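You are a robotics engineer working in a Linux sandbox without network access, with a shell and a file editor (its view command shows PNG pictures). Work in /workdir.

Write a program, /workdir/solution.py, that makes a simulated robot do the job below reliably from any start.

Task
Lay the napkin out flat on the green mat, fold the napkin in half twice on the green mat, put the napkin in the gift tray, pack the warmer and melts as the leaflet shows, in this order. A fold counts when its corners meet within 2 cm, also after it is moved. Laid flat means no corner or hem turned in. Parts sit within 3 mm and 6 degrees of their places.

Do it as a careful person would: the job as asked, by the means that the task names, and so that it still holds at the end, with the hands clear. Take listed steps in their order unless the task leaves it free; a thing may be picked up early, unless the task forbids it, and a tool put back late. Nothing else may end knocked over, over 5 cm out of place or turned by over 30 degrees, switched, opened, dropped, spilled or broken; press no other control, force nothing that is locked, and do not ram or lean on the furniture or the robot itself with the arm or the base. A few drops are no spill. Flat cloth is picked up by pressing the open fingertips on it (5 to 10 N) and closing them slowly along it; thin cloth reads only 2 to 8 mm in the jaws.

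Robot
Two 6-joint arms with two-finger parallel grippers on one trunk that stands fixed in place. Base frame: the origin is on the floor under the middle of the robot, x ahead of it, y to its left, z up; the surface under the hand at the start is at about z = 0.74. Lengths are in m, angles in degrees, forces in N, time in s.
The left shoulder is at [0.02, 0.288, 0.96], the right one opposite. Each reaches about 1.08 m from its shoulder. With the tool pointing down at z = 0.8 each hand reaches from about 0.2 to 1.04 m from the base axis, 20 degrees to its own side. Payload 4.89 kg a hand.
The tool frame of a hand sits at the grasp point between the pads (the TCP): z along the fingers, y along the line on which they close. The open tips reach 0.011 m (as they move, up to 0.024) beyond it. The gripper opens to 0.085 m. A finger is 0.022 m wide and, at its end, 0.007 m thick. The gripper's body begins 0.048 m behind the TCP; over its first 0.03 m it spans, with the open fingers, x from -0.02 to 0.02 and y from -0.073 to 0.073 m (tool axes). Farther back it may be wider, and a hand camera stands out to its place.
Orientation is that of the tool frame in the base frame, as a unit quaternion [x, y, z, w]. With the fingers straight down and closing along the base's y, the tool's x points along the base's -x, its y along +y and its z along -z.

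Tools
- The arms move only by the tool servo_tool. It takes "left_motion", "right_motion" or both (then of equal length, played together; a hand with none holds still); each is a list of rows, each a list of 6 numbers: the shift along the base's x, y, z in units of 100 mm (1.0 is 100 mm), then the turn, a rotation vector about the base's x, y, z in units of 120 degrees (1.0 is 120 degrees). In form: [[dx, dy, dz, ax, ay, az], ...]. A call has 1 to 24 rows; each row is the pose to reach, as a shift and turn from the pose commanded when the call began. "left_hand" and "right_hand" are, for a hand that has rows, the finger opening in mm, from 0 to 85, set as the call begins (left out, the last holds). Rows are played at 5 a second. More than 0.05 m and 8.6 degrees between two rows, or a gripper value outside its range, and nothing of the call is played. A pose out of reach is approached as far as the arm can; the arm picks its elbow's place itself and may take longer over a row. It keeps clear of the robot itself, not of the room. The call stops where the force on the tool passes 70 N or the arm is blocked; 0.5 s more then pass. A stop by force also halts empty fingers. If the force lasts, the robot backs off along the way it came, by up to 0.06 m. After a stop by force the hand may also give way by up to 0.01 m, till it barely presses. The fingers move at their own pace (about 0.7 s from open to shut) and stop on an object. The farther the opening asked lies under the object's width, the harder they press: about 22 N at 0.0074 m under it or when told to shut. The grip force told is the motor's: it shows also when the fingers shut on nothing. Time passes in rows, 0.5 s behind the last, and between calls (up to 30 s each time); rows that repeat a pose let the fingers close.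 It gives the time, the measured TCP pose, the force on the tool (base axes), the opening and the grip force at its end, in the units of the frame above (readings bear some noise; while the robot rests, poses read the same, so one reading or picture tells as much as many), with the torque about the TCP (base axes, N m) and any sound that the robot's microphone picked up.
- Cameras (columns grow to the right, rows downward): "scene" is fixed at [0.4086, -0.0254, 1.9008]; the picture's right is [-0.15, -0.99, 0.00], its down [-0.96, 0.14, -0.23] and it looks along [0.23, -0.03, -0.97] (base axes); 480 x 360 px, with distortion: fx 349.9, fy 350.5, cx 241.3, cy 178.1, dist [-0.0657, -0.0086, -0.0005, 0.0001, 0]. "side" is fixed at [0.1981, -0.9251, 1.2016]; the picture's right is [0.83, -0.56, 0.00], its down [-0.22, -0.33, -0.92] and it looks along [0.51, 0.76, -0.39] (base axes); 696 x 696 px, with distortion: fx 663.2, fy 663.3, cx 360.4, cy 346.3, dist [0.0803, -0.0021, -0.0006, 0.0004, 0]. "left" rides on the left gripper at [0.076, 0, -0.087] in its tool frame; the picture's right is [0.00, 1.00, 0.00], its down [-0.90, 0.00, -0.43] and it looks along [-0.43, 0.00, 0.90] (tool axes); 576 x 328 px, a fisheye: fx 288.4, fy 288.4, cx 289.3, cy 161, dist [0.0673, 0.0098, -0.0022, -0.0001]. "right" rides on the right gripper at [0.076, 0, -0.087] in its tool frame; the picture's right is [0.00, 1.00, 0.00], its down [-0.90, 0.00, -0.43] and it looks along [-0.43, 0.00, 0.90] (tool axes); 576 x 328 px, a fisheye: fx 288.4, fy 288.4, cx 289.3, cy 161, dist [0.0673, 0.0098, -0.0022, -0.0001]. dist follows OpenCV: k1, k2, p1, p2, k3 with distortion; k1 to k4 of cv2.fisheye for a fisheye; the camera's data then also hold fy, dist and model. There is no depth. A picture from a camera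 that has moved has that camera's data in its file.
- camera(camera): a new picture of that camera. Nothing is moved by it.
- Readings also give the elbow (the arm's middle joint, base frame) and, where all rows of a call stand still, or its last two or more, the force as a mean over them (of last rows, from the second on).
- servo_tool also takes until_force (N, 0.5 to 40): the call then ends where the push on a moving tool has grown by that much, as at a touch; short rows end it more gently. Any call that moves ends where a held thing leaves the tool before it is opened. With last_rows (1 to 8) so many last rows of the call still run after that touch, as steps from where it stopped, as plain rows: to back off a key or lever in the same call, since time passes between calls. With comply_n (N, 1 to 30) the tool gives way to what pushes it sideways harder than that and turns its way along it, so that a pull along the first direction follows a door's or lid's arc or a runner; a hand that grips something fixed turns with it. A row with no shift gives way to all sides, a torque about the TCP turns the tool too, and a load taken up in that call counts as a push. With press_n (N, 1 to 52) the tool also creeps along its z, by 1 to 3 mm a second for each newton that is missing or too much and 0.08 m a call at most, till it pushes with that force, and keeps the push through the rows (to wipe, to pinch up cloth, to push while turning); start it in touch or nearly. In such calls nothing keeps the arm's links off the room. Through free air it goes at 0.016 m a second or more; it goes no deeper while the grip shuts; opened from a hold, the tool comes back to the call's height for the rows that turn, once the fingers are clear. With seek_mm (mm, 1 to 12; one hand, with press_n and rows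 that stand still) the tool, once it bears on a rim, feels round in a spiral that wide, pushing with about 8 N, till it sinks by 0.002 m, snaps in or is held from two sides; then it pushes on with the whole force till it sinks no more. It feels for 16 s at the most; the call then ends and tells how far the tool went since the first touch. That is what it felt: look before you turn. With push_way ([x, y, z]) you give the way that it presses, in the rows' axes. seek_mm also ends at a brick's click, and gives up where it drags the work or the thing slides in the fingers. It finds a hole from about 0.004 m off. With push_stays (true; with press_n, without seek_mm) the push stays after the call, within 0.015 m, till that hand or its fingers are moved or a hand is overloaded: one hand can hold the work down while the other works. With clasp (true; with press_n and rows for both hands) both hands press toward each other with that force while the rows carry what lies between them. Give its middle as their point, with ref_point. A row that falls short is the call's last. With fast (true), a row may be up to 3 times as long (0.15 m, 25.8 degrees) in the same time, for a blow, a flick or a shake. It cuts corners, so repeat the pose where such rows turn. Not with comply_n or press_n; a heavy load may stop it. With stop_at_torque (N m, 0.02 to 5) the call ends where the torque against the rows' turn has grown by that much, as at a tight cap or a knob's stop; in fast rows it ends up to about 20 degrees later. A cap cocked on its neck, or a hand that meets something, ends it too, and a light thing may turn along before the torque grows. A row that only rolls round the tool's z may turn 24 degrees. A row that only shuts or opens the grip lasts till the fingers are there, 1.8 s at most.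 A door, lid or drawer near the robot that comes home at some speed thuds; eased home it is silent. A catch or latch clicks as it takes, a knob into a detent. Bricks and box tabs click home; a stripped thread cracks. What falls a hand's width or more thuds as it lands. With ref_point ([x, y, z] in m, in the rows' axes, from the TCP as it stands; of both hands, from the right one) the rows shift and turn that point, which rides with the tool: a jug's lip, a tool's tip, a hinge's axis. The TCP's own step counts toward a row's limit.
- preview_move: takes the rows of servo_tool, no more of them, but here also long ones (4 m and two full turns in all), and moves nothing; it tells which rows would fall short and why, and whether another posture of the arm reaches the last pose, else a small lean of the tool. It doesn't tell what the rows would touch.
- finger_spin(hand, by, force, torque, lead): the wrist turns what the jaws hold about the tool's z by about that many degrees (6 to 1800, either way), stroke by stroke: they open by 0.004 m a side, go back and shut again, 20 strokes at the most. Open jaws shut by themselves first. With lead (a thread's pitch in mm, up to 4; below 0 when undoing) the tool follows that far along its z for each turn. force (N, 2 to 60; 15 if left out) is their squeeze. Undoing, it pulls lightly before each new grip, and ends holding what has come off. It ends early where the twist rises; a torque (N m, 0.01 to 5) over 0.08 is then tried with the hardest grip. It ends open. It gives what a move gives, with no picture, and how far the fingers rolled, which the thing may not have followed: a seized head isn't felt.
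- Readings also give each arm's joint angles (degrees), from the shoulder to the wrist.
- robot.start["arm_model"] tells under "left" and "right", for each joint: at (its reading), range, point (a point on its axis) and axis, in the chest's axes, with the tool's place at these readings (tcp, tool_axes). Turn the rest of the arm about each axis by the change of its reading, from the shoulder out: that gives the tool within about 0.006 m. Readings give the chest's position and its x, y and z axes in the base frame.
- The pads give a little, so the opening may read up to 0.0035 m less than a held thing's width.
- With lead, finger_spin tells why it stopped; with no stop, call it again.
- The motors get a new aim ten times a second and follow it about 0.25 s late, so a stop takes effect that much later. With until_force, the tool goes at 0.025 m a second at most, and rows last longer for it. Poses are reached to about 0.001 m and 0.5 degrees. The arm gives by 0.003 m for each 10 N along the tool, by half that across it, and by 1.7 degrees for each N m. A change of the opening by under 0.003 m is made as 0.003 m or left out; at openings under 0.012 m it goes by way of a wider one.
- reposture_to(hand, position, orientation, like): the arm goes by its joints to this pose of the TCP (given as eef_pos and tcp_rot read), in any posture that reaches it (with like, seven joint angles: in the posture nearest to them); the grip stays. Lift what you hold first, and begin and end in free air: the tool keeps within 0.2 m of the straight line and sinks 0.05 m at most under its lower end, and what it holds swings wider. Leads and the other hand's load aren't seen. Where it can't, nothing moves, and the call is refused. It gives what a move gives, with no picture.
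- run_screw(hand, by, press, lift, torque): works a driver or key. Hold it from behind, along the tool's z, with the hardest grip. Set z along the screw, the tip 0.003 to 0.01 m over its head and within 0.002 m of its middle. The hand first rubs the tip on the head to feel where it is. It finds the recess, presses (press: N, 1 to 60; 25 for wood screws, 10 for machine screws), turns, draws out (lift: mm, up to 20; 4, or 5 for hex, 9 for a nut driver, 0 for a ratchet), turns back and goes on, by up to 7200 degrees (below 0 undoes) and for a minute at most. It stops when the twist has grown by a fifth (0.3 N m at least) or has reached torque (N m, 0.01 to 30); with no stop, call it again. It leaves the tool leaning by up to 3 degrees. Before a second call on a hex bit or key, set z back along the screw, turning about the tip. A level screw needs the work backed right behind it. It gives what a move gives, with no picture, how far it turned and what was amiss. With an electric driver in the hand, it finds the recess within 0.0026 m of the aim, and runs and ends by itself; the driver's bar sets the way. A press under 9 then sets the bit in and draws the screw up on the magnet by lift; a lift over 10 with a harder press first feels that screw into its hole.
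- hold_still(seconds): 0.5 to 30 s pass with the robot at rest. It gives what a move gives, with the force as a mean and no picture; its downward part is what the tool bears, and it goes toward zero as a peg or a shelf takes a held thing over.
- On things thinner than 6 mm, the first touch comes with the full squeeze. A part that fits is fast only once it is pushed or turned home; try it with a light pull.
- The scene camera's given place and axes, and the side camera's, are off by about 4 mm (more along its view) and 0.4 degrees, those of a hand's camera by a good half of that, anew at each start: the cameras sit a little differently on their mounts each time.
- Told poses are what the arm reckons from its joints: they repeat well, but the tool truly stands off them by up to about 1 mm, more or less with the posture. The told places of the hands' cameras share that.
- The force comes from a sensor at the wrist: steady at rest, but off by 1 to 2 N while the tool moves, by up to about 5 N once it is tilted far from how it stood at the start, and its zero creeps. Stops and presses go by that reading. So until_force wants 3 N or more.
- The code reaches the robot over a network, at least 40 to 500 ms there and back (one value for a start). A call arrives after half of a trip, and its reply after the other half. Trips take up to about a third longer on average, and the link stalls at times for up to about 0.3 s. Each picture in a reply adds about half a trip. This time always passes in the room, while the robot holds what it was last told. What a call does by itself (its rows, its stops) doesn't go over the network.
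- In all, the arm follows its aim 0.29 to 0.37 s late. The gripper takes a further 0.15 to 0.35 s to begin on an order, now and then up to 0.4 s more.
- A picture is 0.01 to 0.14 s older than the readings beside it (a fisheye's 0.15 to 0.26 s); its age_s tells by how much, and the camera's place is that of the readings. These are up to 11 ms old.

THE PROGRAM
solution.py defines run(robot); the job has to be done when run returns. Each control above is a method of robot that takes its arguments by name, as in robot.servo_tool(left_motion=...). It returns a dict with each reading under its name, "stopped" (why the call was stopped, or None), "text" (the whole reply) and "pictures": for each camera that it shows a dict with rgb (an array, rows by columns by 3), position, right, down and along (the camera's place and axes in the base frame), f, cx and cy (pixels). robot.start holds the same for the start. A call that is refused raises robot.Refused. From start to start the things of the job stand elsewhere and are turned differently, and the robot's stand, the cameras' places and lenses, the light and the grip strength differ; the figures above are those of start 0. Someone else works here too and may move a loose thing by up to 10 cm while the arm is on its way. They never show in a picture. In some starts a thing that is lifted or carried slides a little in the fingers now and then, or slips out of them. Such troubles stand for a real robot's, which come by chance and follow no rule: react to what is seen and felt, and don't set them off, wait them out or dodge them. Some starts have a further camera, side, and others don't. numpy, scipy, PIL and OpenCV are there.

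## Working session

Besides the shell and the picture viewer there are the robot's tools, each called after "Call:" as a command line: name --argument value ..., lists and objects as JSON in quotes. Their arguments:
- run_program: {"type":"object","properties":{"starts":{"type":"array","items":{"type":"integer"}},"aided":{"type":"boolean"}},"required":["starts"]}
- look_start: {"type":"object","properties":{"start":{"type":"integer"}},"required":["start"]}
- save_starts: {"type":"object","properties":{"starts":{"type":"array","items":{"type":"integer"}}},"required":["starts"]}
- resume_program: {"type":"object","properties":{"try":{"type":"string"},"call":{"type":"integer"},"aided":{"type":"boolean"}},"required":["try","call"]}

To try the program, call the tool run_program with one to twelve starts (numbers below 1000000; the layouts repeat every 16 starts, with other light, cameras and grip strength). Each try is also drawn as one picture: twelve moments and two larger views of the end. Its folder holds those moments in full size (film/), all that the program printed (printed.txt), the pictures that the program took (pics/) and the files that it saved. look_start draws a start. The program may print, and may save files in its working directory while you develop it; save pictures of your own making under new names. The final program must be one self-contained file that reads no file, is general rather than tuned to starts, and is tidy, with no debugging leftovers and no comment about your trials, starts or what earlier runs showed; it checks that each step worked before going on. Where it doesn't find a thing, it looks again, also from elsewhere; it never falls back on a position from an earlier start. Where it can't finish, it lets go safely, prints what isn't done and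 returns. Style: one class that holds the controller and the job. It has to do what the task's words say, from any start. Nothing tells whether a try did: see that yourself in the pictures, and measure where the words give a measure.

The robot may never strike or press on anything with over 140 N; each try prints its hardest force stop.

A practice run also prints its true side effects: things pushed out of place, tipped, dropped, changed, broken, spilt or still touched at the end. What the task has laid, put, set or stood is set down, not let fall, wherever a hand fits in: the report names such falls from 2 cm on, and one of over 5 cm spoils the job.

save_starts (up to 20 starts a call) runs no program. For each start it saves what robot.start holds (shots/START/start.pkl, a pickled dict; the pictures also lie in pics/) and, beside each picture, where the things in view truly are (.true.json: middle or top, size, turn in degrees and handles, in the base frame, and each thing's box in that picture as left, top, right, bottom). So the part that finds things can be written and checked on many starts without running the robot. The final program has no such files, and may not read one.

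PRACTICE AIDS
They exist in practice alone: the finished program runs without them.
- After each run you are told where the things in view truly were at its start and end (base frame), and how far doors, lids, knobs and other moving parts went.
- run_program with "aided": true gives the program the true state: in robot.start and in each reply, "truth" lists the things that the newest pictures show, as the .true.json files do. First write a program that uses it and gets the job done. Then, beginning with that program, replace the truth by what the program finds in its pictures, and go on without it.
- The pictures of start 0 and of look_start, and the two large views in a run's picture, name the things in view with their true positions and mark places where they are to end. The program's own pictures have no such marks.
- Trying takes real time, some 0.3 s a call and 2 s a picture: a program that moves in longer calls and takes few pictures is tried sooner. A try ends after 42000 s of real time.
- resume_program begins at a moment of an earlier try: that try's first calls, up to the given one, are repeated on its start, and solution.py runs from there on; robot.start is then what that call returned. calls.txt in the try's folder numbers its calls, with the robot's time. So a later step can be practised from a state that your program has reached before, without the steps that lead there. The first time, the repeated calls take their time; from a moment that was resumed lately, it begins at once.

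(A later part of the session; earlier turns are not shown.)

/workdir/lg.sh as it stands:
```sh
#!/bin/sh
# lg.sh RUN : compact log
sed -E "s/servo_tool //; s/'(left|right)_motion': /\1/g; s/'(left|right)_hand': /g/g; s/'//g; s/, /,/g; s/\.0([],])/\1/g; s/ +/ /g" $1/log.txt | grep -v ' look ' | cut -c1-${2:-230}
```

```bash
cd /workdir; ls runs | tail -30; cat src/run11.py; ./lg.sh runs/022_start8 | head -60
```

```text
008_start4
008_start5
008_start6
008_start7
008_start8
009_start1
010_start1
011_start0
011_start1
011_start10
011_start11
011_start2
011_start3
011_start4
011_start5
011_start6
011_start7
011_start8
011_start9
012_start8
013_start8
014_start8
015_start8
016_start8
017_start8
018_start8
019_start8
020_start8
021_start8
022_start8
def scoop1(c,h,edge,inward,deep,gap,tilt,yaw,pitch=0.0,force=5):
    w=(deep+gap)*1000; u=unit(inward); mid=edge+(deep-gap)/2*u
    P=lambda up: c.aim(h,mid,TABLE+up+0.011*abs(np.sin(np.radians(pitch))),yaw,tilt*u+pitch*unit(yaw),TIP)
    c.go({h:[c.raised(h,0.84),P(0.05)]},grip={h:w}); c.go({h:P(0.004)},0.15); c.bear_down([h],force)
    c.call('servo_tool',**{h+'_motion':[[*(u*(w/2000-0.002)*10).tolist(),0,0,0,0]],h+'_hand':0.0},press_n=force); c.note('scooped')
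def run(robot):
    c=Dev(robot)
    c.mat=np.array([0.648,0.148]); LAM=57
    cloth=c.see_cloth(c.look('left')); c.note('fold1',cloth); K=np.array([k['tip'] for k in c.corners(cloth)])
    u=unit(heading(K[1]-K[0])); line=heading(u); v=unit(line+90)
    Lp=lambda across,along,up,lean=LAM,o=K[0]: c.aim('left',o+across*u+along*v,TABLE+up,line,lean*v,TIP)
    Rp=lambda across,along,up,lean=0,o=K[1]: c.aim('right',o-across*u+along*v,TABLE+up,line+180,lean*v-10*u,TIP)
    c.go({'left':[Lp(-0.05,-0.03,0.2,30),Lp(0.0,-0.03,0.06)]},grip={'left':28})
    scoop1(c,'right',K[1]-0.018*u,line+90,0.03,0.008,3,line+180,10)
    c.go({'right':[Rp(0.022,0.03,0.03),Rp(0.035,0.035,0.07)],'left':[Lp(0.04,-0.03,0.04),Lp(0.075,-0.02,0.021)]},0.15); c.shots(); c.note('lifted',side=True)
    c.go({'left':[Lp(0.075,0.045,0.02)]},0.08); c.look('left'); c.note('in',side=True)
    c.go({'left':[Lp(0.045,0.038,0.02)]},0.06); c.look('left'); c.note('half')
    c.go({'left':[Lp(0.02,0.031,0.02)]},0.06); c.look('left'); c.note('traced',side=True)
    c.stay(['left'],grip=0); c.look('left'); c.note('shut')
    if c.width('left')<0.0003: return
    both=lambda along,up,l,r: {'left':Lp(0.02,along,up,l),'right':Rp(0.02,along,up,r)}
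    c.carry([both(0.05,0.07,45,0),both(0.11,0.11,20,0),both(0.18,0.115,0,0),both(0.25,0.08,-20,-15)],0.14)
    tips={}
    for h,way in (('left',45),('right',-45)):
        cl=c.see_cloth(c.look(h)); o=cl['outline']; tips[h]=o[np.argmax(o@unit(way))]; c.note('tail',cl,[tips[h]])
    c.w('tips',[np.round((t-c.mat)*1000).tolist() for t in tips.values()])
    to=lambda x,up,l,r: {'left':Lp(0.024,x-0.022,up,l,tips['left']),'right':Rp(0.019,x-0.022,up,r,tips['right'])}
    c.carry([to(-0.015,0.035,-30,-20),to(0,0.012,-35,-25)],0.1); c.shots(); c.note('down')
    c.stay(HANDS,grip=22); c.shots(); c.note('opened')
    c.carry([to(0.02,0.022,-35,-20),to(0.04,0.03,-25,-10),to(0.045,0.07,0,0)],0.08); c.shots(); c.note('released',side=True)
    cloth=c.survey(); c.note('fold2',cloth)
[2s c112.4] N1 fold1 area 0.0576 TRUE open 0.5 top 0.753 [[-188,52,4],[144,52,1],[142,59,1],[-188,56,5]]
[9s c117.2] {left17,g28.0} |l [0.4078,0.1991,0.8141][-89,57,1] F[1.1,1.2,2.5] w0.0281 g0.0
[16s c120.7] {right13,g38.0} |r [0.4696,0.0494,0.8151][91,3,10] F[-0.4,0.3,-0.2] w0.038 g0.0
[20s c122.2] {right3} |r [0.4692,0.0489,0.7688][91,3,10] F[-0.4,0.1,-0.2] w0.038 g0.2
[28s c123.7] {press_n: 5,right3} |r [0.4694,0.0492,0.7652][91,3,10] F[-0.4,-2.1,4.3] w0.038 g1.1
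[43s c125.4] {right1,g0,press_n: 5} |r [0.4875,0.0502,0.7669][91,3,11] F[-1.1,-1.4,9.4] w0.0015 g33.8
[43s c125.4] N2 scooped TRUE open 0.5 top 0.753 [[-188,52,4],[144,52,1],[142,59,1],[-188,56,5]]
[52s c126.5] {right4,left4} |l [0.4074,0.1964,0.8116][-89,57,1] F[1.4,2.1,2.5] w0.0281 g0.1 |r [0.4873,0.0501,0.7711][91,2,10] F[-0.9,0.4,-0.4] w0.0015 g33.9
[66s c126.5] N3 lifted TRUE open 0.49 top 0.761 [[-192,36,3],[143,53,1],[141,60,1],[-193,41,4]]
[81s c128.6] {left8} |l [0.4073,0.1964,0.8116][-89,57,1] F[1.5,1.8,2.5] w0.0281 g0.1
[91s c128.6] N4 in TRUE open 0.49 top 0.761 [[-192,36,3],[143,53,1],[141,60,1],[-193,41,4]]
[108s c130.5] {left9} |l [0.4073,0.1963,0.8116][-89,57,1] F[1.4,1.6,2.8] w0.0281 g0.1
[114s c130.5] N5 half TRUE open 0.49 top 0.761 [[-192,36,3],[143,53,1],[141,60,1],[-193,41,4]]
[133s c131.9] {left8} |l [0.4073,0.1963,0.8116][-89,57,1] F[1.5,1.7,2.4] w0.0281 g0.0
[147s c131.9] N6 traced TRUE open 0.49 top 0.761 [[-192,36,3],[143,53,1],[141,60,1],[-193,41,4]]
[169s c134.1] {left1,g0.0} |l [0.4073,0.1963,0.8116][-89,57,1] F[1.3,1.9,2.7] w0.0 g26.7
[174s c134.1] N7 shut TRUE open 0.49 top 0.761 [[-192,36,3],[143,53,1],[141,60,1],[-193,41,4]]
```

```bash
cd /workdir; cat src/a_head.py src/b_motion.py
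```

```text
"""Spread, fold and pack a napkin, then pack a melt warmer and its wax melts into a gift tray."""
import cv2
import numpy as np
from scipy import ndimage, optimize
from scipy.spatial.transform import Rotation

HANDS = ("left", "right")
TABLE = 0.74
SHOULDER_Z = 0.96
ARM_AXIS = {"left": np.array([0.06, 0.42]), "right": np.array([0.06, -0.42])}
WRIST_TURN = 168.0     # how far a hand turns either way from the plane of its arm
TIP = 0.023            # how far nearly shut fingertips reach beyond the TCP
MAT = 0.44
NAPKIN = 0.335
CELL = 0.0015          # metres per pixel in top views of the mat


def unit(degrees):
    return np.array([np.cos(np.radians(degrees)), np.sin(np.radians(degrees))])


def heading(v):
    return float(np.degrees(np.arctan2(v[1], v[0])))


def wrap(degrees, period=360.0):
    return (degrees + period / 2) % period - period / 2


def norm(v):
    return np.linalg.norm(v, axis=-1)


def disc(radius):
    size = 2 * int(round(radius)) + 1
    return cv2.getStructuringElement(cv2.MORPH_ELLIPSE, (size, size))


def project(pic, points):
    """Pixels at which a picture shows points of the base frame."""
    d = np.asarray(points, float) - pic["position"]
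    x, y, z = d @ pic["right"], d @ pic["down"], d @ pic["along"]
    k = pic.get("dist", np.zeros(5))
    if pic.get("model") == "fisheye":
        r = np.maximum(np.hypot(x, y), 1e-9)
        t = np.arctan2(r, z)
        s = t * np.polyval([k[3], k[2], k[1], k[0], 1.0], t * t) / r
        u, v = x * s, y * s
    else:
        a, b = x / np.maximum(z, 1e-3), y / np.maximum(z, 1e-3)
        r2 = np.minimum(a * a + b * b, 1.5)
        s = np.polyval([k[4], k[1], k[0], 1.0], r2)
        u = a * s + 2 * k[2] * a * b + k[3] * (r2 + 2 * a * a)
        v = b * s + k[2] * (r2 + 2 * b * b) + 2 * k[3] * a * b
    return np.stack([u * pic["f"] + pic["cx"], v * pic.get("fy", pic["f"]) + pic["cy"]], -1)


def grid(centre, half_x, half_y, cell):
    """The x and y of every pixel of a top view; rows run along x, columns along y."""
    xs = centre[0] + np.arange(-round(half_x / cell), round(half_x / cell) + 1) * cell
    ys = centre[1] + np.arange(-round(half_y / cell), round(half_y / cell) + 1) * cell
    return np.stack(np.meshgrid(xs, ys, indexing="ij"), -1)


def top_view(pic, xy, z):
    """The picture's colours on the level z, and which of them the camera really sees."""
    uv = project(pic, np.concatenate([xy, np.full(xy.shape[:-1] + (1,), z)], -1)).astype(np.float32)
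    seen = cv2.remap(pic["free"], uv[..., 0], uv[..., 1], cv2.INTER_LINEAR) == 255
    rgb = cv2.remap(np.ascontiguousarray(pic["rgb"]), uv[..., 0], uv[..., 1], cv2.INTER_LINEAR)
    return rgb.astype(np.float32), seen


def tints(rgb):
    """Red over green and green over blue, as logarithms: they hardly change with shade."""
    logs = np.log(rgb + 8.0)
    return logs[..., 0] - logs[..., 1], logs[..., 1] - logs[..., 2]


def largest(mask, weight=None):
    labels, count = ndimage.label(mask)
    if not count:
        return np.zeros(mask.shape, bool)
    sizes = ndimage.sum(mask if weight is None else weight, labels, np.arange(1, count + 1))
    return labels == 1 + np.argmax(sizes)


class GiftPacker:
    """The controller and the job.

    A pose is [x, y, z, yaw, lean x, lean y]. Yaw is the heading of the hand: its camera trails
    and its jaws close across it. Lean is the level way in which the fingers point, in degrees.
    """

    def __init__(self, robot):
        self.robot = robot
        self.now = robot.start
        self.mat = None
        self.twist = {}

    # ------------------------------------------------------------------ motion

    @staticmethod
    def attitude(pose):
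        lean = Rotation.from_rotvec([pose[5], -pose[4], 0.0], degrees=True)
        return lean * Rotation.from_euler("yz", [180.0, pose[3]], degrees=True)

    @staticmethod
    def facing(hand, xy):
        """The heading of the arm's plane when the hand is over xy."""
        out = xy - ARM_AXIS[hand]
        offset = np.degrees(np.arcsin(min(0.134 / norm(out), 1.0)))
        return heading(out) + (offset if hand == "left" else -offset)

    def pose(self, hand):
        place, turn = np.array(self.now[hand + "_eef_pos"]), Rotation.from_quat(self.now[hand + "_tcp_rot"])
        along = turn.apply([0.0, 0.0, 1.0])
        lean = along[:2] / max(norm(along[:2]), 1e-9) * np.degrees(np.arccos(np.clip(-along[2], -1, 1)))
        upright = Rotation.from_rotvec([-lean[1], lean[0], 0.0], degrees=True) * turn
        facing = self.facing(hand, place[:2])
        return np.array([*place, facing + wrap(heading(upright.apply([-1.0, 0.0, 0.0])) - facing), *lean])

    def width(self, hand):
        return self.now[hand + "_width"]

    def reaches(self, hand, pose):
        along = self.attitude(pose).apply([0.0, 0.0, 1.0])
        wrist = np.asarray(pose[:3]) - 0.242 * along
        out = wrist[:2] - ARM_AXIS[hand]
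        pitch = np.arctan2(along[:2] @ out / norm(out), -along[2])
        radius = np.sqrt(max(out @ out - 0.134 ** 2, 0.0))
        return np.hypot(radius - 0.1 * np.cos(pitch), wrist[2] - 0.1 * np.sin(pitch) - SHOULDER_Z) < 0.802

    def placed(self, xy, z, yaw, lean, ahead=0.0):
        """The pose that puts the point `ahead` of the TCP at xy and z."""
        pose = np.array([*xy, z, yaw, *lean])
        pose[:3] -= self.attitude(pose).apply([0.0, 0.0, ahead])
        return pose

    def aim(self, hand, xy, z, yaw=0.0, lean=(0.0, 0.0), ahead=0.0):
        """Like placed, but where the arm would fall short the hand leans outward as needed."""
        facing, out = self.facing(hand, xy), unit(heading(xy - ARM_AXIS[hand]))
        yaw = np.clip(yaw, facing - WRIST_TURN, facing + WRIST_TURN)
        for more in range(0, 62, 2):
            pose = self.placed(xy, z, yaw, np.asarray(lean) + more * out, ahead)
            if self.reaches(hand, pose):
                break
        return pose

    def raised(self, hand, z):
        pose = self.pose(hand)
        return self.aim(hand, pose[:2], max(z, pose[2]), pose[3], pose[4:])

    def call(self, name, **arguments):
        self.now = getattr(self.robot, name)(**arguments)
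        return self.now["stopped"]

    def go(self, paths, speed=0.24, grip=None, **options):
        """Take the hands through lists of poses together. Returns why the move stopped, or None."""
        paths = {hand: [self.pose(hand), *np.atleast_2d(path)] for hand, path in paths.items()}
        count = max(len(path) for path in paths.values())
        paths = {hand: np.array(path + path[-1:] * (count - len(path))) for hand, path in paths.items()}
        spans = np.full(count - 1, 1e-3)
        for path in paths.values():
            turns = Rotation.concatenate([self.attitude(pose) for pose in path])
            steps = np.diff(path, axis=0)
            angles = np.maximum(np.degrees((turns[1:] * turns[:-1].inv()).magnitude()), norm(steps[:, 3:]))
            spans = np.maximum(spans, np.maximum(norm(steps[:, :3]) / speed, angles / 40.0))
        knots = np.concatenate([[0.0], np.cumsum(spans)])
        pace = np.ones(int(np.ceil(knots[-1] / 0.2)) + (knots[-1] > 0.3))
        pace[[0, -1]] = 0.5
        times = np.cumsum(pace) / pace.sum() * knots[-1]
        poses = {hand: np.array([np.interp(times, knots, column) for column in path.T]).T
                 for hand, path in paths.items()}
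        origin = {hand: path[0] for hand, path in paths.items()}
        for part in np.array_split(np.arange(len(times)), -(-len(times) // 24)):
            arguments = dict(options)
            for hand in paths:
                back = self.attitude(origin[hand]).inv()
                arguments[hand + "_motion"] = [
                    [*((pose[:3] - origin[hand][:3]) * 10).tolist(),
                     *((self.attitude(pose) * back).as_rotvec(degrees=True) / 120).tolist()]
                    for pose in poses[hand][part]]
                if grip and hand in grip:
                    arguments[hand + "_hand"] = float(grip[hand])
                origin[hand] = poses[hand][part[-1]]
            if self.call("servo_tool", **arguments):
                return self.now["stopped"]
        return None

    def stay(self, hands, rows=1, grip=None, **options):
        """Rows that stand still: to open, shut or press."""
        for hand in hands:
            options[hand + "_motion"] = [[0.0] * 6] * rows
            if grip is not None:
                options[hand + "_hand"] = float(grip)
        return self.call("servo_tool", **options)

    def look(self, camera):
        return self.unmasked(camera, self.robot.camera(camera=camera)["pictures"][camera])

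    def unmasked(self, camera, pic):
        """The picture with "free" added: the pixels that the camera's own fingers do not cover."""
        free = np.full(pic["rgb"].shape[:2], 255, np.uint8)
        if camera in HANDS:
            pose, half = self.pose(camera), self.width(camera) / 2
            tip = 0.027 - 0.014 * (half / 0.0425) ** 3
            for side in (-1, 1):
                for x, ys, zs in ((0.013, (-0.003, 0.011), (-0.03, tip)), (0.018, (0.0, 0.018), (-0.04, tip - 0.022)),
                                  (0.022, (-0.006, 0.034), (-0.06, tip - 0.036))):
                    box = [(sx * x, side * (half + y), z) for sx in (-1, 1) for y in ys for z in zs]
                    pixels = project(pic, pose[:3] + self.attitude(pose).apply(box))
                    cv2.fillConvexPoly(free, cv2.convexHull(pixels.astype(np.int32)), 0)
        return dict(pic, free=free)
```

```bash
cd /workdir; cat src/c_cloth_vision.py
```

```text
    # ------------------------------------------------------------------ seeing the mat and the napkin

    @staticmethod
    def find_mat(pics):
        """The middle of the green square, from pictures that may each show only part of it."""
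        cell = 0.004
        xy = grid((0.7, 0.1), 0.55, 0.7, cell)
        votes = np.zeros(xy.shape[:2], np.float32)
        for pic in pics:
            rgb, seen = top_view(pic, xy, TABLE)
            red, yellow = tints(cv2.GaussianBlur(rgb, (0, 0), 1.0))
            green = seen & (red < -0.1) & (yellow > 0.22)
            votes += cv2.morphologyEx(green.astype(np.uint8), cv2.MORPH_OPEN, disc(2))
        side = int(round(MAT / cell)) | 1
        inside = cv2.boxFilter(np.minimum(votes, 1.0), -1, (side, side), borderType=cv2.BORDER_CONSTANT)
        if inside.max() < 0.3:
            return None
        return xy[inside > inside.max() - 0.002].mean(0)

    def see_cloth(self, pic):
        """The napkin as seen from above: its mask, its area and its outline."""
        xy = grid(self.mat + (0.07, 0.08), 0.30, 0.31, CELL)
        rgb, seen = top_view(pic, xy, TABLE + 0.003)
        rgb = cv2.GaussianBlur(rgb, (0, 0), 0.8)
        red, yellow = tints(rgb)
        on_mat = seen & (np.abs(xy - self.mat).max(-1) < MAT / 2 - 0.007)
        green = on_mat & (red < -0.08)
        if green.sum() < 500:
            return None
        mat_red, mat_light = np.median(red[green]), np.median(rgb[..., 1][green])
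        strong = seen & (red > 0.4) & (red > 0.75 * yellow) & (rgb[..., 0] > 0.3 * mat_light)
        pale = on_mat & (red > 0.2 * mat_red) & ((rgb[..., 0] > 0.95 * mat_light) | (red > 0.25))
        strong = cv2.morphologyEx(strong.astype(np.uint8), cv2.MORPH_CLOSE, disc(5)) > 0
        mask = cv2.morphologyEx((strong | pale).astype(np.uint8), cv2.MORPH_OPEN, disc(1)) > 0
        labels, count = ndimage.label(mask)
        sizes = ndimage.sum(strong & on_mat, labels, np.arange(count + 1)) * CELL ** 2
        mask = ndimage.binary_fill_holes(mask & (sizes > 0.0003)[labels])
        rim = mask & ~ndimage.binary_erosion(mask) & ndimage.binary_erosion(seen, iterations=3)
        if rim.sum() < 20:
            return None
        return {"xy": xy, "rgb": rgb, "mask": mask, "area": mask.sum() * CELL ** 2, "outline": xy[rim]}

    @staticmethod
    def inward_at(cloth, point, radius=0.045):
        """The way from a point of the outline into the napkin, and how much of a disc there it fills."""
        near = cloth["xy"][cloth["mask"]] - point
        near = near[norm(near) < radius]
        if not len(near):
            return 0.0, 0.0
        return heading(near.mean(0)), len(near) * CELL ** 2 / (np.pi * radius ** 2)

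    @staticmethod
    def edges_round(outline, tip, inward, nearest, farthest):
        """The angle between the two edges at some distance from a tip, and the point where they would meet."""
        ring = outline[(norm(outline - tip) > nearest) & (norm(outline - tip) < farthest)]
        across = (ring - tip) @ unit(inward + 90)
        edges = []
        for points in (ring[across > 0], ring[across <= 0]):
            if len(points) < 8:
                return 0.0, tip
            middle = points.mean(0)
            way = np.linalg.svd(points - middle, full_matrices=False)[2][0]
            edges.append((middle, way * np.sign(way @ (middle - tip))))
        (first, one), (second, other) = edges
        angle = abs(wrap(heading(one) - heading(other)))
        if not 30 < angle < 150:
            return angle, tip
        return angle, first + one * np.linalg.solve(np.column_stack([one, -other]), second - first)[0]

    def corner_near(self, cloth, place, inward, within):
        """The tip of the outline near a place, and how far it is from being a plain square corner."""
        outline = cloth["outline"]
        near = outline[norm(outline - place) < within]
        if len(near) < 8:
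            return None
        tip = near[np.argmin(near @ unit(inward))]
        angle = self.edges_round(outline, tip, inward, 0.008, 0.04)[0]
        wide, apex = self.edges_round(outline, tip, inward, 0.04, 0.11)
        cut = (tip - apex) @ unit(inward)
        flaw = max((angle - 90) / 24, (90 - angle) / 42, abs(wide - 90) / 16, cut / 0.011, norm(tip - apex) / 0.018)
        return {"tip": tip, "inward": inward, "angle": angle, "wide": wide, "gap": cut, "flaw": flaw, "clean": flaw < 1}

    def corners(self, cloth):
        """The four corners of a napkin that lies roughly square, counterclockwise from the near left one."""
        turn = wrap(cv2.minAreaRect(cloth["outline"].astype(np.float32) * 1000)[2], 90)
        return [self.corner_near(cloth, self.mat, inward, 1.0) for inward in turn - 45 + 90 * np.arange(4)]

    def measure(self, cloth):
        """The lengths of the four sides, and how far the outline strays from them."""
        tips = np.array([corner["tip"] for corner in self.corners(cloth)])
        sides = np.roll(tips, -1, 0) - tips
        inside = np.min([(cloth["outline"] - tip) @ unit(heading(side) + 90) for tip, side in zip(tips, sides)], 0)
        return norm(sides), np.abs(inside).max()

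    def is_flat(self, cloth):
        corners, (sides, stray) = self.corners(cloth), self.measure(cloth)
        return (all(corner["clean"] and np.abs(corner["tip"] - self.mat).max() < MAT / 2 for corner in corners)
                and sides.min() > NAPKIN - 0.027 and stray < 0.017 and cloth["area"] > 0.91 * NAPKIN ** 2)

    def is_folded(self, cloth, times):
        sides, stray = self.measure(cloth)
        wanted = NAPKIN / 2 * np.array([1, 2, 1, 2] if times == 1 else [1, 1, 1, 1])
        return np.abs(sides - wanted).max() < 0.03 and stray < 0.025
```

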